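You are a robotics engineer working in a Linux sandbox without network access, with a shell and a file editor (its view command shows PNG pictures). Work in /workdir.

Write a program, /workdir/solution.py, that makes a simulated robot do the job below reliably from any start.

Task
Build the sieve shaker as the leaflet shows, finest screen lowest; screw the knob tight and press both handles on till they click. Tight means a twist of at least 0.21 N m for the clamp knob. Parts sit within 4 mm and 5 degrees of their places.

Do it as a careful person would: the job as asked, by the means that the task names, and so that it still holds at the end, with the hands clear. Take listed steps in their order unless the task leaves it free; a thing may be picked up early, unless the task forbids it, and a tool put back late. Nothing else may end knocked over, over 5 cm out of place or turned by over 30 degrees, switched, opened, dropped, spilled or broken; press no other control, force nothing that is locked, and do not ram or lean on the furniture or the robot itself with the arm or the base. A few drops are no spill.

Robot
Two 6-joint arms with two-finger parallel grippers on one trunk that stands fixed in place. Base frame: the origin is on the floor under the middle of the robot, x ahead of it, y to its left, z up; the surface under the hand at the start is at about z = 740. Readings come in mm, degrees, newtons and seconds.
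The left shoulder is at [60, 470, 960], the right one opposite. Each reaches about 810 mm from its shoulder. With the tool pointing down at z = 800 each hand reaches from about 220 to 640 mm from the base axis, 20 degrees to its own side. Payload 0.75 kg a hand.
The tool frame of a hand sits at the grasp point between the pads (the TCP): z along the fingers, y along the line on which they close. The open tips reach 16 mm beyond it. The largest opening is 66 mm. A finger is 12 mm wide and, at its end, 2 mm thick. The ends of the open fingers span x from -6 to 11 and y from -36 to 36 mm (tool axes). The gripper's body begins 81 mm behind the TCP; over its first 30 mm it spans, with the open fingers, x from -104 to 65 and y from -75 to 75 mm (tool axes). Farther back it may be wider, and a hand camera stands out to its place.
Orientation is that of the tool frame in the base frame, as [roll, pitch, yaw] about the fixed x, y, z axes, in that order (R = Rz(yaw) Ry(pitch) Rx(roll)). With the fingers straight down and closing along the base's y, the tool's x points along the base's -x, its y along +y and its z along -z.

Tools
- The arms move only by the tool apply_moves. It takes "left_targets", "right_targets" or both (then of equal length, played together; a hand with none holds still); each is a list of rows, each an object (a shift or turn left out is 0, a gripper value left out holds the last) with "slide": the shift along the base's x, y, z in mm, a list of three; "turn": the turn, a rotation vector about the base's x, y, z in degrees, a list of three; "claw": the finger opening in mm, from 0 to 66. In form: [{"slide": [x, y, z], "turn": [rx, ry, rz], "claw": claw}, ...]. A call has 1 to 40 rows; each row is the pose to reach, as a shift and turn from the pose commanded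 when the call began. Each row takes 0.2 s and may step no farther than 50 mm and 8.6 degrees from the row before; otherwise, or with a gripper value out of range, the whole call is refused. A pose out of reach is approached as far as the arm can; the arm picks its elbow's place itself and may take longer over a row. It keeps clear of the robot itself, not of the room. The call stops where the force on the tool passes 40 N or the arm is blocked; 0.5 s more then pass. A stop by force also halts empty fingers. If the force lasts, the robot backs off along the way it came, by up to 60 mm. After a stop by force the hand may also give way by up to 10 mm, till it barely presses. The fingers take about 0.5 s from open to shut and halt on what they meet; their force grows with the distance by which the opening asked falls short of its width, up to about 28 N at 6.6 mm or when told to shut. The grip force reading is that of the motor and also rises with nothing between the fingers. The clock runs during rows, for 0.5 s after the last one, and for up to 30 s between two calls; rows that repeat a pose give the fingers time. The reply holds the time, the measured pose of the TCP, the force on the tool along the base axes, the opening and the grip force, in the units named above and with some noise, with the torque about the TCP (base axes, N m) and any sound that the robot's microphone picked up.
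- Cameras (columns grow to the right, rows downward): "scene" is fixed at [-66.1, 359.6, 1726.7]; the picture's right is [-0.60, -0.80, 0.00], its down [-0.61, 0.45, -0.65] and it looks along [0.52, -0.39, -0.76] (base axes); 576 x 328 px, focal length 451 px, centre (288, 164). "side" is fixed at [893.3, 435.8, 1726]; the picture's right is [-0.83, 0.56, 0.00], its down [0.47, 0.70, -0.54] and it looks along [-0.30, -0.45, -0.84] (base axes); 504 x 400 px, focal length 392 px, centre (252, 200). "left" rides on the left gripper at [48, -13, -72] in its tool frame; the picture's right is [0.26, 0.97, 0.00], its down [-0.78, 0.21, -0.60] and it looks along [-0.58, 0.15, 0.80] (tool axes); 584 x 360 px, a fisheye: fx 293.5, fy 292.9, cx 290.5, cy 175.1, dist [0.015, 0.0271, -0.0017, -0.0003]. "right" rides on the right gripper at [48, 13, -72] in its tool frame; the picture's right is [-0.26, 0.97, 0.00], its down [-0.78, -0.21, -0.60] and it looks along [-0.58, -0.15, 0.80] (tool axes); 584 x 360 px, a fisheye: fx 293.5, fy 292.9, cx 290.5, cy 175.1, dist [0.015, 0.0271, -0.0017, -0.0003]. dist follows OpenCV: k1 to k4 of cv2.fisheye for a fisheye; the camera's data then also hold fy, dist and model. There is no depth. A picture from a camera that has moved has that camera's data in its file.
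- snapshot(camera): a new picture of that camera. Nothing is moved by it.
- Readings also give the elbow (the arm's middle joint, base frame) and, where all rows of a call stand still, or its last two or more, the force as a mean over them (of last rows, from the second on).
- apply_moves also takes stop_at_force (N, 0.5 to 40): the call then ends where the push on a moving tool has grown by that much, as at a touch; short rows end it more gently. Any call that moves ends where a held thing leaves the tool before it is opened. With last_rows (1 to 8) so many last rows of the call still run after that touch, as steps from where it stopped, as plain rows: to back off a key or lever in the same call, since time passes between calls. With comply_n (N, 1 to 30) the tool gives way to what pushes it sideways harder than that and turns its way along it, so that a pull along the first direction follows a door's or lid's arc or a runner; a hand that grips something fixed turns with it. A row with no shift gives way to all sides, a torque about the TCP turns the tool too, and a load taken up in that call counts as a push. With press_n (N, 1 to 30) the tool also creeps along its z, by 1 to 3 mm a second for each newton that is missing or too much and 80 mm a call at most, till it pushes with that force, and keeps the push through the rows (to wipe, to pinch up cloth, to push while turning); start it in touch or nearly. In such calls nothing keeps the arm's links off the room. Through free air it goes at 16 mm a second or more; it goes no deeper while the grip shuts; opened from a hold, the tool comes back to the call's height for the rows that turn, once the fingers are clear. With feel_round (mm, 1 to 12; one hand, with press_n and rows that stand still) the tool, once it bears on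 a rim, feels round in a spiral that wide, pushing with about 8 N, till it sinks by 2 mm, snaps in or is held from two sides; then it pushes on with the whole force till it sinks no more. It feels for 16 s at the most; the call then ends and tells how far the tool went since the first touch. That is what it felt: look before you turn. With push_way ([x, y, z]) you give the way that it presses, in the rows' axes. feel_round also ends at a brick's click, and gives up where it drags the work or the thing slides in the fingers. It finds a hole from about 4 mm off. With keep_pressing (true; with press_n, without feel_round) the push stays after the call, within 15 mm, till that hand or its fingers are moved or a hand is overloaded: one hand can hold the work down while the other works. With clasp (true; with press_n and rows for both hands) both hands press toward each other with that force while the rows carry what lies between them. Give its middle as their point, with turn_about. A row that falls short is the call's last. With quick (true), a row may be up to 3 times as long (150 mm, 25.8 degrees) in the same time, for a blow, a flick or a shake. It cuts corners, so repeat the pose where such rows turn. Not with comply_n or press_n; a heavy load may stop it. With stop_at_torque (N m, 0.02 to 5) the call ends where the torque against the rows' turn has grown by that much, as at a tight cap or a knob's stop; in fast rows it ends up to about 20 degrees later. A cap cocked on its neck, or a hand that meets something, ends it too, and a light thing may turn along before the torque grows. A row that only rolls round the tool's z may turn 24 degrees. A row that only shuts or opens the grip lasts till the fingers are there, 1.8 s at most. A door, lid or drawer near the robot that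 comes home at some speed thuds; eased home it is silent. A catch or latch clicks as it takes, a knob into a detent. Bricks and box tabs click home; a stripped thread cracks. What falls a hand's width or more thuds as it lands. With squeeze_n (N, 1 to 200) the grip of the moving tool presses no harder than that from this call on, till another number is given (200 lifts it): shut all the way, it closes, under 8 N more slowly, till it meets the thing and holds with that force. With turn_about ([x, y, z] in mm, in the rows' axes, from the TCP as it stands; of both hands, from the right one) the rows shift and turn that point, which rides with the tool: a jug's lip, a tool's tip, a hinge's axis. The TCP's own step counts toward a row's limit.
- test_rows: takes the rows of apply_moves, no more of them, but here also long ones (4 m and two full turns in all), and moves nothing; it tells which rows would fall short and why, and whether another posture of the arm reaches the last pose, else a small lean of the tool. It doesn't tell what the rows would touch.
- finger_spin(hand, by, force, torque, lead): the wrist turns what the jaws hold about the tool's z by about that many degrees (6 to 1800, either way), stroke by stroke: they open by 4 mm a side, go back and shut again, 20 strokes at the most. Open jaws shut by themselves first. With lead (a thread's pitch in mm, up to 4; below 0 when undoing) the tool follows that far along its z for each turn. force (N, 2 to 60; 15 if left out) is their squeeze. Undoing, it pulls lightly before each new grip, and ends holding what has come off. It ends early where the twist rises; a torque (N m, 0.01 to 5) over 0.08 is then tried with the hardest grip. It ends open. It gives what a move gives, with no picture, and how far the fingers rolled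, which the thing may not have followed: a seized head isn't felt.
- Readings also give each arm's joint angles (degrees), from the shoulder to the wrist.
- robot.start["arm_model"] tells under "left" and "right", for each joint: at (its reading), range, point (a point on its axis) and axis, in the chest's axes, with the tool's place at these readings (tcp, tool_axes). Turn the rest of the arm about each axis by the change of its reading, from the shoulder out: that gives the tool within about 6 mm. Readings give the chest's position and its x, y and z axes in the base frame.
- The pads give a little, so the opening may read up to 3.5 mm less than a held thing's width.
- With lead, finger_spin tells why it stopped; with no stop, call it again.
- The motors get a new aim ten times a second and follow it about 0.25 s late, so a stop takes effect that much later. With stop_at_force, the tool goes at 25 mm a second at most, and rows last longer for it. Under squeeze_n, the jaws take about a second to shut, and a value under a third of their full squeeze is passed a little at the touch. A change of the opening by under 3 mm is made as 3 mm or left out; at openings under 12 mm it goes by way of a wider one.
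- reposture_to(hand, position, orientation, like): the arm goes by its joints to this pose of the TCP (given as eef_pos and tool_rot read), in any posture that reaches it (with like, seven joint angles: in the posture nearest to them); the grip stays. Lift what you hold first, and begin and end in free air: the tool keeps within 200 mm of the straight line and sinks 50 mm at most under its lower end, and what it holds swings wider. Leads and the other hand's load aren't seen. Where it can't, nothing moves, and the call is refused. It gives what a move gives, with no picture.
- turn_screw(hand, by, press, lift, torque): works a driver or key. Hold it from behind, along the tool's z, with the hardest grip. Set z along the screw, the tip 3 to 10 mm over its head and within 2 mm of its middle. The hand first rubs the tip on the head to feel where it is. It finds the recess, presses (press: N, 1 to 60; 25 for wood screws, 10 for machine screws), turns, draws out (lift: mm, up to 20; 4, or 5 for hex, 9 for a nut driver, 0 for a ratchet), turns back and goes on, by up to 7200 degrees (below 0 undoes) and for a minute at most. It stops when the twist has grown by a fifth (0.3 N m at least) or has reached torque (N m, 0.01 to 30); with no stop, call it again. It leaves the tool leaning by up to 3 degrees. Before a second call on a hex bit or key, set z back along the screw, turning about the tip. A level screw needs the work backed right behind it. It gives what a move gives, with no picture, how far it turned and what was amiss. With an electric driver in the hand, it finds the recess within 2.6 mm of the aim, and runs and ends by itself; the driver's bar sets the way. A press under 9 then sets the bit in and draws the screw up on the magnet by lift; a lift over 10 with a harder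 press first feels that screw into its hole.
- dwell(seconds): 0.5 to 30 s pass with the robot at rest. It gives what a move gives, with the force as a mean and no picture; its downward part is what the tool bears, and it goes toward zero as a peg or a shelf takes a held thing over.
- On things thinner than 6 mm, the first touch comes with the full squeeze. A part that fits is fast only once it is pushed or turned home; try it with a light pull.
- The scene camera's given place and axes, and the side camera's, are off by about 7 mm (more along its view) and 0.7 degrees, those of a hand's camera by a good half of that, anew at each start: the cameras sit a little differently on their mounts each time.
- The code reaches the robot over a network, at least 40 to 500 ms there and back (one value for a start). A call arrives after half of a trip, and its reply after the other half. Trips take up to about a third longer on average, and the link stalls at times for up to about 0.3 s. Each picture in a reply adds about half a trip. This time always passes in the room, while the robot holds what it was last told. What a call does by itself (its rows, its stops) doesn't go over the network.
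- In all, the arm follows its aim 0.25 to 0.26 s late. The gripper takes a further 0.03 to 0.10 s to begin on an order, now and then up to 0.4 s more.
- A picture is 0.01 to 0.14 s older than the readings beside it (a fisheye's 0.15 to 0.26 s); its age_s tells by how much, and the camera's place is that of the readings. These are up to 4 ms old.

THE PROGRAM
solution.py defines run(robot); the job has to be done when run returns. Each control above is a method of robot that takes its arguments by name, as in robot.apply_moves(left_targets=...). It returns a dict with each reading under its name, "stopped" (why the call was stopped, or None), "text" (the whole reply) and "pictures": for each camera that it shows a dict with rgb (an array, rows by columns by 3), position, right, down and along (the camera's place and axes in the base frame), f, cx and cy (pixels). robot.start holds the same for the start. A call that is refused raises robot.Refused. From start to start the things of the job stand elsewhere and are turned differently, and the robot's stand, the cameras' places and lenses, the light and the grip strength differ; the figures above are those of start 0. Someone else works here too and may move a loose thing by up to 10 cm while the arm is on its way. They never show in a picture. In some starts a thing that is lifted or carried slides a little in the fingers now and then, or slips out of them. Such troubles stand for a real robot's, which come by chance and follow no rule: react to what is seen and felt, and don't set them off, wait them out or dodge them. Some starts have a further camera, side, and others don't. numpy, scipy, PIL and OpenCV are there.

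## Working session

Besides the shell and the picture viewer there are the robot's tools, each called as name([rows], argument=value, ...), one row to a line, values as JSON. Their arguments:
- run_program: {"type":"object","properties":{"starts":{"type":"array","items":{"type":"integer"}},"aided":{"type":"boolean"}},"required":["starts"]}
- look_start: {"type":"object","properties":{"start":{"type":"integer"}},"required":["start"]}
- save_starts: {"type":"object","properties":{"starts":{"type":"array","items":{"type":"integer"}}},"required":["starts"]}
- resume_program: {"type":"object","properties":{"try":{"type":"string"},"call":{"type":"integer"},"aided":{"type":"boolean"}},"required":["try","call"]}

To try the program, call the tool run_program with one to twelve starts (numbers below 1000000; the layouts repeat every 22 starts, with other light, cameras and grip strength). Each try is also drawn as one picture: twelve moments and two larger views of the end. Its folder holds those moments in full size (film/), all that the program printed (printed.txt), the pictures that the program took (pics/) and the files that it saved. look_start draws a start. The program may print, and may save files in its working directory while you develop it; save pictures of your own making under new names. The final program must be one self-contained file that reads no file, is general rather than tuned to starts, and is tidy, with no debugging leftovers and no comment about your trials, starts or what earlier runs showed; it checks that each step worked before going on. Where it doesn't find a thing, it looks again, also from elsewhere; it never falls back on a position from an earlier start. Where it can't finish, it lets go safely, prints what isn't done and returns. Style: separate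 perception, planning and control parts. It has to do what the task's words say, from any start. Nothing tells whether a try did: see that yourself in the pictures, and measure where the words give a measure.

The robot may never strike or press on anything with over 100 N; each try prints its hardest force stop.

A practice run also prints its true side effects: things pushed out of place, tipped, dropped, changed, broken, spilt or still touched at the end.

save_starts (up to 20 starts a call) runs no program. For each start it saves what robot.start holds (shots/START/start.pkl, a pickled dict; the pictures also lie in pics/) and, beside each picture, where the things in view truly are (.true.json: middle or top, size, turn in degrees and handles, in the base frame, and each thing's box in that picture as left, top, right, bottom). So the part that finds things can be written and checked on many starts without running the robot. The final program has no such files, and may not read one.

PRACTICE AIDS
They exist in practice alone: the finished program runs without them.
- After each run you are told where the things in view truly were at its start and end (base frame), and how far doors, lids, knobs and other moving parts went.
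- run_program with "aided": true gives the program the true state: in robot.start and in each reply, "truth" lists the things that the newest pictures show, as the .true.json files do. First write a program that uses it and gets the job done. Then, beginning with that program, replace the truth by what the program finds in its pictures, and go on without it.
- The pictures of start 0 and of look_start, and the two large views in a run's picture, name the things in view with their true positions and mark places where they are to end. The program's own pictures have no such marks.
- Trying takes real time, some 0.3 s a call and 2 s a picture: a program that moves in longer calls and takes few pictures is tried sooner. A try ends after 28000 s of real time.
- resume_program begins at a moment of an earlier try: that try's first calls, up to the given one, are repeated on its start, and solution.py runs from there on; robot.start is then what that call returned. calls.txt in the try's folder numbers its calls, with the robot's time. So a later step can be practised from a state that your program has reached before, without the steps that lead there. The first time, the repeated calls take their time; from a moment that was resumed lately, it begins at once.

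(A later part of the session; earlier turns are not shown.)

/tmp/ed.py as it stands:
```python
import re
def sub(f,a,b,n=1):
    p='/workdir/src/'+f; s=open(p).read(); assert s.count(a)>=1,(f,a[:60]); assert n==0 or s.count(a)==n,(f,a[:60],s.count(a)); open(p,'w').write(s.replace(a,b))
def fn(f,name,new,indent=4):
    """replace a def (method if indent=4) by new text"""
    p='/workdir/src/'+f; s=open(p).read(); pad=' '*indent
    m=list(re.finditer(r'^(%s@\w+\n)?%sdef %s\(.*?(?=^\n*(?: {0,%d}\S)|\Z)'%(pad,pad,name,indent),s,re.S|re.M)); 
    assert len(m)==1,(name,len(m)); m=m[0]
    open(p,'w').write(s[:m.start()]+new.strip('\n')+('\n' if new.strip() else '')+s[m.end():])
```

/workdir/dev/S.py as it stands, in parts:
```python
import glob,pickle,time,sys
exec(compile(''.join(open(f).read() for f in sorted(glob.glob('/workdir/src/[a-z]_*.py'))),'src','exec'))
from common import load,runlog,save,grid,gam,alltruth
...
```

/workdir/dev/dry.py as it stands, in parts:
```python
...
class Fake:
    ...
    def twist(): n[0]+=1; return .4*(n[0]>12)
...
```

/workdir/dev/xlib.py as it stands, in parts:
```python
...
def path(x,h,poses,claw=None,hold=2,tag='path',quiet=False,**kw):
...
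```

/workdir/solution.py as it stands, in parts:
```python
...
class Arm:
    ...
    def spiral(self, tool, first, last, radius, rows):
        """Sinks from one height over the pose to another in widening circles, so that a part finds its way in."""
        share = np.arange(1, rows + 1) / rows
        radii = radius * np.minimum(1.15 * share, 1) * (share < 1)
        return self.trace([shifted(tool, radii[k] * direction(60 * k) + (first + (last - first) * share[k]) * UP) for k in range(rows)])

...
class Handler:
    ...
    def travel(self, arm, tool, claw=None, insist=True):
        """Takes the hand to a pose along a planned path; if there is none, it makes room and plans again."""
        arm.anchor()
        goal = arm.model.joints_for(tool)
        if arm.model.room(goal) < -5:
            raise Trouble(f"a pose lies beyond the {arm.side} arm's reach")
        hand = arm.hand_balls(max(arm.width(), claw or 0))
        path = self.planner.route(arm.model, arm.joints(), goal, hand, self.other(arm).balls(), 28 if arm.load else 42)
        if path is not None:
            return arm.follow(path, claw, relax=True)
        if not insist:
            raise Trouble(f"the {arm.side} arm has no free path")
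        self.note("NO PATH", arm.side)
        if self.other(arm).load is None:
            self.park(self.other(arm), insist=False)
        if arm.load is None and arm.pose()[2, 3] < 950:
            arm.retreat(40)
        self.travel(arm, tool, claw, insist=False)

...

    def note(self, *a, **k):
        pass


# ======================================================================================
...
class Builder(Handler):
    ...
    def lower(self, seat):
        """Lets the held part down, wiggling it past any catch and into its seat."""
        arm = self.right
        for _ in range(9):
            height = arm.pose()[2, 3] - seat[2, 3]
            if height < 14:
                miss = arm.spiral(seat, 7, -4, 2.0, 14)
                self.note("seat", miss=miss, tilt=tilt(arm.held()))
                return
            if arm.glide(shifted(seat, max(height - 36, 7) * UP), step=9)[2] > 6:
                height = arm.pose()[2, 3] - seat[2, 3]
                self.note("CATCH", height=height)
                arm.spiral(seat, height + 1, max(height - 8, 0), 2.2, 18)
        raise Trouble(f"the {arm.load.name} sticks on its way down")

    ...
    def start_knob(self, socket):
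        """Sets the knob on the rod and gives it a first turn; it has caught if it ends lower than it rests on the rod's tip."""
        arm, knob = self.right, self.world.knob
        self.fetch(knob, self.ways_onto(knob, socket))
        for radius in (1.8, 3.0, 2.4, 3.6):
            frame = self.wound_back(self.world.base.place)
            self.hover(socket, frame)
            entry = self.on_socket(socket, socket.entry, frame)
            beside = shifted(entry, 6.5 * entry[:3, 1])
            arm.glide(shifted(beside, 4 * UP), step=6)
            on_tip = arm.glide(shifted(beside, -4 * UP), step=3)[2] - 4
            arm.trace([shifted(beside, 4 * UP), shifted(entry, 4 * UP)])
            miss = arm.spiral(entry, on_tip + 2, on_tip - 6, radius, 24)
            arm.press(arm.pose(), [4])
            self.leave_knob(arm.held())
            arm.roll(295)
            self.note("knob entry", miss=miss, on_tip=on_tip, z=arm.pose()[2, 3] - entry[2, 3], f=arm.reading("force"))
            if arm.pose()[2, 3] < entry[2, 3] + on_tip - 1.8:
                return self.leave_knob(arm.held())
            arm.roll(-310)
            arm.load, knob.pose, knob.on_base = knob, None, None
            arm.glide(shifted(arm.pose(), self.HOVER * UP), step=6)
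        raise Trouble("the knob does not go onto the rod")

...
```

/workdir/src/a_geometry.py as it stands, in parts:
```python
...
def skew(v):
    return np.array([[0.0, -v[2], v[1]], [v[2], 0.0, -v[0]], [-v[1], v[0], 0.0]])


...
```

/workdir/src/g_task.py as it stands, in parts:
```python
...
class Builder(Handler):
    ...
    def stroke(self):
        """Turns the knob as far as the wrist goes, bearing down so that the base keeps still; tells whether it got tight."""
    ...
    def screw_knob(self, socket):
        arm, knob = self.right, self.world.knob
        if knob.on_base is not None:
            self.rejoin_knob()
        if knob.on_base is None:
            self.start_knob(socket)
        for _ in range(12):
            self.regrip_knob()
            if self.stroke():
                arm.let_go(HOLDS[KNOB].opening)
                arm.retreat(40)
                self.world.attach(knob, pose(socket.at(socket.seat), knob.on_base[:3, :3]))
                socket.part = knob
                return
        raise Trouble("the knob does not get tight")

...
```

```bash
cd /workdir; cat src/a_geometry.py; cat dev/dry.py
```

```text
"""Builds the sieve shaker: pan, screens and hoops, cover, washer, clamp knob and handles.

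Lengths are in mm and angles in degrees.  A pose is a 4 x 4 matrix in the robot's base frame.
"""
import collections
import itertools

import cv2
import numpy as np
from scipy.spatial.transform import Rotation

# ======================================================================================
# Geometry
# ======================================================================================

TABLE = 740.0
UP = np.array([0.0, 0.0, 1.0])
DOWN = np.diag([-1.0, 1.0, -1.0])


def norm(v):
    return float(np.linalg.norm(v))


def skew(v):
    return np.array([[0.0, -v[2], v[1]], [v[2], 0.0, -v[0]], [-v[1], v[0], 0.0]])


def turn(vector):
    """The rotation matrix of a rotation vector."""
    return cv2.Rodrigues(np.radians(np.array(vector, float)))[0]


def turn_of(matrix):
    """The rotation vector of a rotation matrix."""
    axis = 0.5 * np.array([matrix[2, 1] - matrix[1, 2], matrix[0, 2] - matrix[2, 0], matrix[1, 0] - matrix[0, 1]])
    sine, cosine = norm(axis), 0.5 * (np.trace(matrix) - 1)
    if cosine < -0.99:
        return Rotation.from_matrix(matrix).as_rotvec(degrees=True)
    return np.degrees(axis * np.arctan2(sine, cosine) / max(sine, 1e-12))


def about_y(angle):
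    c, s = np.cos(np.radians(angle)), np.sin(np.radians(angle))
    return np.array([[c, 0.0, s], [0.0, 1.0, 0.0], [-s, 0.0, c]])


def about_z(angle):
    c, s = np.cos(np.radians(angle)), np.sin(np.radians(angle))
    return np.array([[c, -s, 0.0], [s, c, 0.0], [0.0, 0.0, 1.0]])


def pose(position=(0, 0, 0), axes=None):
    result = np.eye(4)
    result[:3, 3] = position
    if axes is not None:
        result[:3, :3] = axes
    return result


def inverse(frame):
    return pose(-frame[:3, :3].T @ frame[:3, 3], frame[:3, :3].T)


def apply(frame, points):
    return np.asarray(points, float) @ frame[:3, :3].T + frame[:3, 3]


def shifted(frame, shift):
    return pose(frame[:3, 3] + shift, frame[:3, :3])


def nudged(frame, step):
    """The pose after a shift and a turn (six numbers) in its own axes."""
    return frame @ pose(step[:3], turn(step[3:]))


def difference(first, second):
    """The six numbers that nudge the first pose onto the second."""
    step = inverse(first) @ second
    return np.r_[step[:3, 3], turn_of(step[:3, :3])]


def blend(first, second, share):
    spin = turn_of(second[:3, :3] @ first[:3, :3].T)
    return pose(first[:3, 3] + share * (second[:3, 3] - first[:3, 3]), turn(share * spin) @ first[:3, :3])


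def tool_axes(heading, lean):
    """Fingers that lean from straight down toward a heading and close level, across it."""
    return about_z(heading) @ about_y(-lean) @ DOWN


def bearing(vector):
    return float(np.degrees(np.arctan2(vector[1], vector[0])))


def direction(angle):
    return about_z(angle)[:, 0]


def wrapped(angle, period=360.0):
    return (angle + period / 2) % period - period / 2


def tilt(frame):
    return float(np.degrees(np.arccos(np.clip(frame[2, 2], -1, 1))))


def is_standing(frame):
    """Whether a part with this pose stands upright on the table."""
    return frame[2, 3] < TABLE + 5.5 and tilt(frame) < 4


def is_lying(frame):
    """Whether a part with this pose lies on its side."""
    return abs(tilt(frame) - 90) < 30


def upright(frame, height=TABLE):
    return pose((frame[0, 3], frame[1, 3], height), about_z(bearing(frame[:, 0])))


def spun(frame, angle):
    """The pose turned about its own z."""
    return frame @ pose(axes=about_z(angle))


def backed(tool, distance):
    return shifted(tool, -distance * tool[:3, 2])


def orthonormal(matrix):
    u, _, vt = np.linalg.svd(matrix)
    return u @ vt


class ArmModel:
    """Kinematics of one arm, as its motors read it and as it truly stands.

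    `error` holds the gap between the two: joint zeros (6), the shoulder's place (3) and
    tilt (2), the give of four joints under gravity (4) and the camera's seat (6).
    """

    UPPER, CRANK, FORE, HAND = 305.85, 11.23, 300.0, 199.7
    ERROR_SPREAD = np.array([1.6] * 6 + [4.0] * 3 + [0.4] * 2 + [0.1, 0.1, 0.4, 0.4] + [3.0] * 3 + [0.3] * 3)
    SEAT = slice(15, 21)
    LOW = np.array([-120.0, -45.0, 31.0, -160.0, 16.0, -165.0])
    HIGH = np.array([120.0, 69.0, 165.0, 160.0, 118.0, 165.0])

    def __init__(self, side):
        self.side = side
        self.sign = 1.0 if side == "right" else -1.0
        self.shoulder = np.array([60.0, -470.0 * self.sign, 960.0])
        self.error = np.zeros(len(self.ERROR_SPREAD))
        s = self.sign
        axes = np.array([[-0.2559 * s, 0.9667, 0], [-0.7757, -0.2053 * s, -0.5968], [-0.5769, -0.1528 * s, 0.8024]])
        self.drawn_seat = pose((48.5, 13.1 * s, -72.7), orthonormal(axes.T))

    def links(self, joints):
        """The elbow, the wrist, the six joint axes and the tool's pose."""
        waist = about_z(joints[0])
        elbow = self.shoulder + waist @ about_y(joints[1] + self.CRANK)[:, 2] * self.UPPER
        forearm = waist @ about_y(joints[1] + joints[2])
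        wrist = elbow + forearm[:, 2] * self.FORE
        rolled = forearm @ about_z(joints[3])
        hand = rolled @ about_y(joints[4]) @ about_z(joints[5])
        axes = np.array([UP, waist[:, 1], waist[:, 1], forearm[:, 2], rolled[:, 1], hand[:, 2]])
        return elbow, wrist, axes, pose(wrist + hand[:, 2] * self.HAND, hand)

    def read_pose(self, joints):
        return self.links(joints)[3]

    def read_joints(self, tool):
        """The joints for a tool pose, with the wrist's pitch positive; None if out of reach."""
        reach = tool[:3, 3] - tool[:3, 2] * self.HAND - self.shoulder
        cosine = (reach @ reach - self.UPPER ** 2 - self.FORE ** 2) / (2 * self.UPPER * self.FORE)
        if abs(cosine) > 1:
            return None
        bend = np.arccos(cosine)
        rise = np.arctan2(np.hypot(*reach[:2]), reach[2]) - np.arctan2(self.FORE * np.sin(bend), self.UPPER + self.FORE * cosine)
        waist, shoulder, elbow = bearing(reach), np.degrees(rise) - self.CRANK, np.degrees(bend) + self.CRANK
        hand = (about_z(waist) @ about_y(shoulder + elbow)).T @ tool[:3, :3]
        return np.array([waist, shoulder, elbow, bearing(hand[:, 2]), tilt(hand), bearing([-hand[2, 0], hand[2, 1]])])

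    def weight_torques(self, joints):
        """What gravity puts on each joint, in N m."""
        elbow, wrist, axes, tool = self.links(joints)
        masses = np.array([0.8, 0.55, 0.45, 0.12, 0.6]) * 9.81e-3
        centres = np.array([0.35 * self.shoulder + 0.65 * elbow, 0.6 * elbow + 0.4 * wrist, 0.15 * elbow + 0.85 * wrist,
                            wrist + 50 * tool[:3, 2], wrist + 110 * tool[:3, 2] - 22 * tool[:3, 0]])
        torques = np.zeros(6)
        for joint, pivot, first in ((1, self.shoulder, 0), (2, elbow, 1), (3, wrist, 3), (4, wrist, 3)):
            lever = masses[first:] @ (centres[first:] - pivot)
            torques[joint] = axes[joint, 1] * lever[0] - axes[joint, 0] * lever[1]
        return torques

    def push_torques(self, joints, force):
        """What a force on the TCP puts on each joint, in N m."""
        elbow, wrist, axes, tool = self.links(joints)
        levers = tool[:3, 3] - np.array([self.shoulder, self.shoulder, elbow, wrist, wrist, wrist])
        return (axes * np.cross(levers, force)).sum(1) / 1000

    def _stand(self, error):
        return pose(self.shoulder + error[6:9], turn([error[9], error[10], 0])) @ pose(-self.shoulder)

    def _joint_gap(self, joints, error):
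        return error[:6] + np.r_[0, error[11:15], 0] * self.weight_torques(joints)

    def true_pose(self, joints, error=None):
        error = self.error if error is None else error
        return self._stand(error) @ self.read_pose(joints + self._joint_gap(joints, error))

    def seat(self, error=None):
        """The camera's pose in the tool's frame."""
        step = (self.error if error is None else error)[self.SEAT]
        return pose(self.drawn_seat[:3, 3] + step[:3], turn(step[3:]) @ self.drawn_seat[:3, :3])

    def camera_pose(self, joints, error=None):
        return self.true_pose(joints, error) @ self.seat(error)

    def joints_for(self, tool):
        """The joint readings at which the tool truly has this pose; None if out of reach."""
        joints = self.read_joints(inverse(self._stand(self.error)) @ tool)
        return None if joints is None else joints - self._joint_gap(joints, self.error)

    def room(self, joints):
        """How many degrees the joints keep from the range in which the arm moves well."""
        return -np.inf if joints is None else float(min((joints - self.LOW).min(), (self.HIGH - joints).min()))


# kinematic dry run of the whole flow with perfect perception
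from S import *
import S, re, os
from t4 import world_of
class Refused(Exception): pass
class Fake:
    Refused=Refused
    def __init__(s,start):
        s.start={k:v for k,v in start.items() if k!='pictures'}; s.r=dict(s.start,stopped=None,text=''); s.t=0; s.B=None; s.worst=(99,); s.high=(0,); s.calls=0
        s.P={h:pose(s.r[h+'_eef_pos'],Rotation.from_euler('xyz',s.r[h+'_tool_rot'],degrees=True).as_matrix()) for h in('left','right')}
    def put(s,h,P):
        s.P[h]=P; s.r[h+'_eef_pos']=P[:3,3].tolist(); s.r[h+'_tool_rot']=Rotation.from_matrix(P[:3,:3]).as_euler('xyz',degrees=True).tolist()
    def reposture_to(s,**k): return dict(s.r)
    def apply_moves(s,**k):
        (n,rows),=k.items(); h=n[:-8]; P0=last=s.P[h]; arm=getattr(s.B,h); s.calls+=1
        for r in rows:
            P=pose(P0[:3,3]+r['slide'],turn(r['turn'])@P0[:3,:3]); d=difference(last,P); last=P
            if norm(d[:3])>50 or (norm(d[3:])>8.6 and (norm(d[3:5])>.1 or abs(d[5])>24)): raise Refused(str(d))
            s.put(h,P); s.t+=.2; s.B.link.readings=s.r
            if arm.load: s.high=max(s.high,(round(P[2,3]),s.tag))
            if s.travelling:
                g=s.B.planner.gaps(np.array([arm_balls(arm.model,arm.joints(),arm.hand_balls())]),(),s.B.other(arm).balls()).min(); s.worst=min(s.worst,(round(g,1),s.tag,h))
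                if g<float(os.environ.get('G',-99)):
                    b=arm_balls(arm.model,arm.joints(),arm.hand_balls()); d={t.name+str(i):t.shape.distance(apply(inverse(t.pose),b[:,:3]))-b[:,3] for i,t in enumerate(s.B.world.located())}; d['table']=b[:,2]-740-b[:,3]; d['leaf']=s.B.world.leaflet_gap(b)-5-b[:,3]; n_=min(d,key=lambda k:d[k].min())
                    print(s.tag,h,'row',rows.index(r),'of',len(rows),round(g,1),n_,round(d[n_].min(),1),'ball',d[n_].argmin(),len(b),P[:3,3].round(),bool(arm.load),arm.width())
        if 'claw' in rows[-1]:
            c=rows[-1]['claw']; w=s.r[h+'_width']
            s.r[h+'_width']=c if c else (0 if sys._getframe(4).f_code.co_name in('rake','press_home') else w-21)
        s.t+=.8; return dict(s.r)
def dry(seed,moves=0,verbose=False):
    M,T=world_of(seed%40); rng=np.random.default_rng(seed); R=Fake(load(seed%40)); B=Builder(R); R.B=B; R.travelling=False; R.tag=''; W=B.world; out=[]
    if any(t.pose is None for t in T.things): return
    LF=pickle.load(open(f'/workdir/runs/019_start{[0,3,4,6][seed%4]}/state_28.pkl','rb'))['leaf']
    for a in B.arms: a.SAG=a.FRICTION=a.FRICTION_BY_LOAD=np.zeros(6)
    def survey():
        for a in B.arms: B.survey_views(a)
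        for t,u in zip(W.things,T.things): t.pose=u.pose
        for _ in range(99):
            g=np.ones((160,300),np.uint8); y=int((rng.uniform(-190,-40)+800)/5); g[int(rng.uniform(106,112)):160,y-42:y+42]=0; W.leaflet_distance=5*cv2.distanceTransform(g,cv2.DIST_L2,5)
            if all(W.leaflet_gap(t.place)>t.shape.radius+3 for t in W.things if t is not W.base): break
        for t in W.things:
            if rng.random()<moves:
                for _ in range(200):
                    p=t.place+direction(rng.uniform(0,360))*rng.uniform(50,100); f=pose(p,about_z(rng.uniform(-20,20))@t.pose[:3,:3])
                    rim=apply(f,t.shape.edges(UP*1e4)[0])*(1,1,0)+745*UP
                    if rim[:,0].min()>305 and W.leaflet_gap(rim).min()>8 and all(o.shape.distance(apply(inverse(o.pose),rim)).min()>8 and norm(o.place-p)>min(o.shape.radius,60)+10 and t.shape.distance(apply(inverse(f),o.place+5*UP))>0 and norm(o.place-p)>min(t.shape.radius,60) for o in W.located([t])):
                        t.pose=f; out.append(f'[{t.name} {p[:2].round()}]'); break
    B.survey=survey
    class V: held=[]; eye=np.zeros(3)
    B.look=lambda arm:V
    good=lambda view,thing,guess,*a,**k:Fit(guess,.7,.6,.8)
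    S.fit=good; W.fit=good; W.fit_base=lambda v:Fit(W.base.pose,.7,.6,.8); W.search=lambda v,t:True; W.fit_seated=lambda v,t,seat:Fit(W.base.pose@pose(seat),.7,.6,.8)
    tr=B.travel
    def travel(*a,**k):
        R.travelling=True
        try: tr(*a,**k)
        finally: R.travelling=False
    B.travel=travel
    def note(*a,**k):
        if verbose: print(R.tag,a,k)
        if a[0] in('TROUBLE','RAKE'): out.append(f'{R.tag}: {a[0]} {a[1]}')
        if a[0]=='towed': out.append('tow')
        if a[0]=='approach' and a[2]=='left': out.append('L')
    B.note=note
    gl=B.right.glide
    def glide(tool,step=14,**k):
        m=gl(tool,step,**k); return m+4*UP if R.tag=='knob' and step==3 else m
    B.right.glide=glide; n=[0]
    def twist(): n[0]+=1; return .4*(n[0]>12)
    B.right.twist=twist
    pr=B.right.press
    def press(t,f): pr(t,f); B.link.clicked=True
    B.right.press=press
    t0=time.time(); ok=True
    try:
        for name,step,*a in B.steps(): R.tag=name; B.attempt(step,*a)
    except Trouble: ok=False
    B.withdraw()
    print(seed,'OK' if ok else 'FAIL',f'cpu{time.time()-t0:.0f} t{R.t:.0f} gap',*R.worst,'high',*R.high,'reach %d'%norm((W.base.place-B.right.model.shoulder)[:2]),*dict.fromkeys(out),flush=True)
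if __name__=='__main__':
    for s in eval(sys.argv[1]): dry(s,float(sys.argv[2]) if len(sys.argv)>2 else 0,len(sys.argv)>3)
```

```bash
cd /workdir; sed -i 's/W.search=lambda v,t:True/W.search=lambda v,t,anyhow=False:True/' dev/dry.py
cat > dev/final.py <<'E'
import glob,re,sys
text=''.join(open(f).read() for f in sorted(glob.glob('/workdir/src/[a-z]_*.py')))
text=text.replace('''
    def note(self, *a, **k):
        pass
''','')
text=''.join(l for l in text.splitlines(True) if not l.strip().startswith('self.note('))
for a,b in [("miss = arm.spiral(seat, 7, -4, 2.0, 14)","arm.spiral(seat, 7, -4, 2.0, 14)"),("miss = arm.spiral(entry, on_tip + 2","arm.spiral(entry, on_tip + 2")]:
    assert text.count(a)==1,a
    text=text.replace(a,b)
text=re.sub(r'\n{4,}','\n\n\n',text).rstrip('\n')+'\n'
assert 'note(' not in text
open(sys.argv[1] if len(sys.argv)>1 else '/workdir/solution.py','w').write(text)
E
python3 dev/final.py /tmp/final.py; python3 -m pyflakes /tmp/final.py; python3 -m pycodestyle --max-line-length=150 /tmp/final.py | head; python3 -c "import ast;ast.parse(open('/tmp/final.py').read())"; wc /tmp/final.py; awk '{ if (length($0)>140) c++ } END {print c}' /tmp/final.py; sed -n 272,334p src/c_perception.py
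```

```text
  2192  13229 112684 /tmp/final.py
4


def scatter_search(view, thing, guess, spread, points, tangents):
    """The nudge of the guess under which the edges and the colour agree best with the picture."""
    chance = np.random.default_rng(0)
    spread = spread * [1, 1, 1, 1, 1, thing.shape.period > 0]
    best = np.zeros((1, 6))
    for blur, scale, count, keep in ((3, 1.2, 700, 14), (2, 0.35, 400, 6), (1.2, 0.12, 200, 1)):
        steps = np.vstack([best, best[chance.integers(len(best), size=count)] + chance.normal(size=(count, 6)) * spread * scale])
        merit = agreement(view, thing, guess, steps, points, tangents, blur) - 0.002 * ((steps / np.maximum(spread, 1e-6)) ** 2).sum(1)
        best = steps[np.argsort(-merit)[:keep]]
    return np.r_[best[0, :5], wrapped(best[0, 5], thing.shape.period or 360)]


def agreement(view, thing, guess, steps, points, tangents, blur):
    """How well edges and colour agree with the picture under each of these nudges of the guess."""
    places, axes = apply(guess, steps[:, :3]), guess[:3, :3] @ Rotation.from_rotvec(steps[:, 3:], degrees=True).as_matrix()
    rows = axes.transpose(0, 2, 1)
    edges = view.edgeness(*view.pixels_and_normals(places[:, None] + points @ rows, tangents @ rows), blur).mean(1)
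    return edges + 0.15 * colour_match(view, thing, places, axes)


def sweep(view, thing, members, guesses, span, pitch):
    """These poses, each moved about the table to where it agrees best with the picture; the best first."""
    shifts, found = np.mgrid[-span:span + 1:pitch, -span:span + 1:pitch, :1].reshape(3, -1).T, []
    for guess in guesses:
        edges = visible_edges(view, [(thing.shape, np.eye(4))] + members, guess, [])
        if len(edges.points) >= 12:
            merit = agreement(view, thing, guess, np.c_[shifts @ guess[:3, :3], 0 * shifts], *thinned(edges, 90), pitch / 2)
            found.append((merit.max(), shifted(guess, shifts[merit.argmax()])))
    return [guess for _, guess in sorted(found, key=lambda pair: -pair[0])]


def on_its_side(shape, pitch):
    """The poses, at headings this far apart, of a fallen part with its middle over the origin."""
    return [pose(foot * UP - shape.height / 2 * direction(heading), about_z(heading) @ about_y(lean))
            for lean, foot in shape.lies for heading in range(0, 360, pitch)]


def postures(shape):
    """The ways in which a part may lie, upright first: poses over the origin, and how far it may be off them."""
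    if shape is BASE:
        return [([pose(axes=about_z(heading)) for heading in range(-180, 0, 10)], ON_TABLE)]
    ways = [([pose()], ON_TABLE), ([pose(height * UP) for height in (8, 20, 32)], PROPPED)]
    if shape.lies:
        ways.append((on_its_side(shape, 20), ON_ITS_SIDE))
    if shape is KNOB:
        ways.append(([pose(KNOB.TOP * UP, about_y(180))], ON_TABLE))
    return ways


def candidates(view, thing, count, rests):
    """Poses at which the picture's colours suggest the thing: these resting poses, moved about the table."""
    pitch = 4 if thing.shape.radius < 30 else 12 if thing.shape is BASE else 7
    spots = np.mgrid[290:880:pitch, -720:560:pitch, TABLE:TABLE + 1].reshape(3, -1).T
    merits = np.zeros((len(rests), len(spots)))
    for row, rest in zip(merits, rests):
        places = spots + rest[:3, 3]
        pixels = view.pixels(places + thing.shape.skin[:, 2].mean() * rest[:3, 2])
        shown = (np.linalg.norm(places - view.eye, axis=1) < 680) & ((pixels > 0) & (pixels < view.size)).all(1)
        row[shown] = colour_match(view, thing, places[shown], rest[:3, :3])
    found, merit = [], merits.max(0)
    while len(found) < count and merit.max() > 0.12:
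python3.13: No module named pyflakes
python3.13: No module named pycodestyle
```

```bash
cd /workdir/dev; (timeout 560 python3 dry.py "range(0,14)" 0 > /tmp/dry1.txt 2>&1 &); timeout 560 python3 dry.py "range(100,112)" 0.25 > /tmp/dry2.txt 2>&1; sleep 5; cat /tmp/dry1.txt /tmp/dry2.txt | cut -c1-260
```

```text
0 OK cpu73 t711 gap 15.8 pressing handle 1 home right high 1030 pan reach 516 L tow
1 OK cpu47 t668 gap 15.6 pressing handle 2 home right high 1091 fine screen reach 518 L tow
2 OK cpu49 t654 gap 15.9 pressing handle 1 home right high 1030 pan reach 517 L tow
3 OK cpu46 t687 gap 15.1 pressing handle 1 home right high 1087 fine screen reach 519 L tow
4 OK cpu53 t711 gap 15.5 pressing handle 2 home right high 1098 hoop 3 reach 519 L tow
5 OK cpu32 t671 gap 15.7 pressing handle 1 home right high 1085 fine screen reach 516 L tow
6 OK cpu30 t661 gap 9.1 washer right high 1030 pan reach 518 L tow
7 OK cpu43 t661 gap 16.5 pressing handle 2 home right high 1044 fine screen reach 517 L tow
8 OK cpu67 t658 gap 15.7 pressing handle 2 home right high 1030 pan reach 518 L tow
9 OK cpu57 t652 gap 3.0 cover right high 1030 pan reach 519 L tow
10 OK cpu41 t655 gap 15.3 pressing handle 2 home right high 1030 pan reach 519 L tow
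100 OK cpu51 t686 gap 15.5 pressing handle 1 home right high 1055 hoop 3 reach 519 [medium screen [464. 282.]] [base [560. -76.]] [washer [376. -88.]] [handle [404.   7.]] L tow
101 OK cpu45 t691 gap 15.4 pressing handle 1 home right high 1030 washer reach 515 [cover [ 564. -360.]] [handle [412.  -2.]] L tow
102 OK cpu72 t716 gap 15.8 pressing handle 1 home right high 1030 pan reach 516 [hoop [694. 144.]] [knob [ 355. -136.]] L tow
103 OK cpu39 t669 gap 15.6 pressing handle 2 home right high 1030 pan reach 518 [fine screen [ 659. -565.]] [knob [ 379. -186.]] L tow
104 OK cpu37 t666 gap 15.9 pressing handle 1 home right high 1030 washer reach 517 [fine screen [ 611. -587.]] [coarse screen [ 383. -353.]] [cover [ 580. -336.]] [washer [386.  -8.]] L tow
105 OK cpu44 t723 gap 15.3 pressing handle 2 home right high 1030 pan reach 508 [fine screen [ 686. -592.]] [base [ 658. -103.]] [handle [549. 162.]] L tow
106 OK cpu37 t718 gap 14.0 cover right high 1030 pan reach 519 [fine screen [ 648. -490.]] [coarse screen [ 383. -276.]] [cover [ 695. -321.]] [base [ 561. -126.]] [hoop [ 475. -465.]] [washer [381. -22.]] L tow
107 OK cpu40 t661 gap 15.7 pressing handle 2 home right high 1044 fine screen reach 506 [cover [ 660. -397.]] [base [ 642. -145.]] [hoop [ 361. -579.]] [hoop [578. 118.]] [handle [376. -94.]] L tow
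108 OK cpu55 t671 gap 9.1 washer right high 1030 pan reach 518 [fine screen [ 580. -530.]] [coarse screen [ 432. -277.]] [hoop [626. 192.]] [pan [365. 189.]] [knob [ 415. -144.]] L tow
109 OK cpu52 t701 gap 16.5 pressing handle 2 home right high 1044 fine screen reach 517 [cover [ 606. -377.]] [hoop [ 482. -451.]] [pan [390. 199.]] [handle [327. -29.]] L tow
110 OK cpu46 t668 gap 15.7 pressing handle 2 home right high 1044 fine screen reach 518 [coarse screen [ 423. -359.]] [cover [ 595. -388.]] L tow
```

```bash
cd /workdir; pkill -f dry.py; python3 - <<'E'
import sys; sys.path.insert(0,'/tmp')
from ed import *
sub('g_task.py','''            if self.stroke():
                arm.let_go''','''            if self.stroke():
                print(f"The knob is tight: its twist reads {arm.twist():.2f} N m.")
                arm.let_go''')
E
python3 dev/final.py; cat > /tmp/unused.py <<'E'
import ast,sys,collections,re
src=open('/workdir/solution.py').read(); tree=ast.parse(src)
for f in ast.walk(tree):
    if isinstance(f,ast.FunctionDef):
        st={n.id for n in ast.walk(f) if isinstance(n,ast.Name) and isinstance(n.ctx,ast.Store)}|{a.arg for a in f.args.args}
        ld={n.id for n in ast.walk(f) if isinstance(n,ast.Name) and isinstance(n.ctx,ast.Load)}
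        u=st-ld-{'_','self'}
        if u: print('unused local',f.name,u)
words=collections.Counter(re.findall(r'\w+',src))
for n in ast.walk(tree):
    if isinstance(n,(ast.FunctionDef,ast.ClassDef)) and words[n.name]<2: print('unused def',n.name)
    if isinstance(n,ast.Name) and isinstance(n.ctx,ast.Store) and words[n.id]<2: print('unused name',n.id)
    if isinstance(n,ast.Attribute) and isinstance(n.ctx,ast.Store) and words[n.attr]<2: print('unused attr',n.attr)
E
python3 /tmp/unused.py; grep -n "truth\|open(\|pickle" solution.py
```

```text
unused def skew
unused def run
```

```bash
cd /workdir; python3 - <<'E'
import sys; sys.path.insert(0,'/tmp')
from ed import *
sub('a_geometry.py','''def skew(v):
    return np.array([[0.0, -v[2], v[1]], [v[2], 0.0, -v[0]], [-v[1], v[0], 0.0]])


''','')
E
grep -ln "skew(" dev/*.py; python3 dev/final.py; python3 /tmp/unused.py; python3 -c "import solution; print('ok')"; rm -rf __pycache__; cp solution.py old/final_a.py
```

```text
unused def run
ok
```

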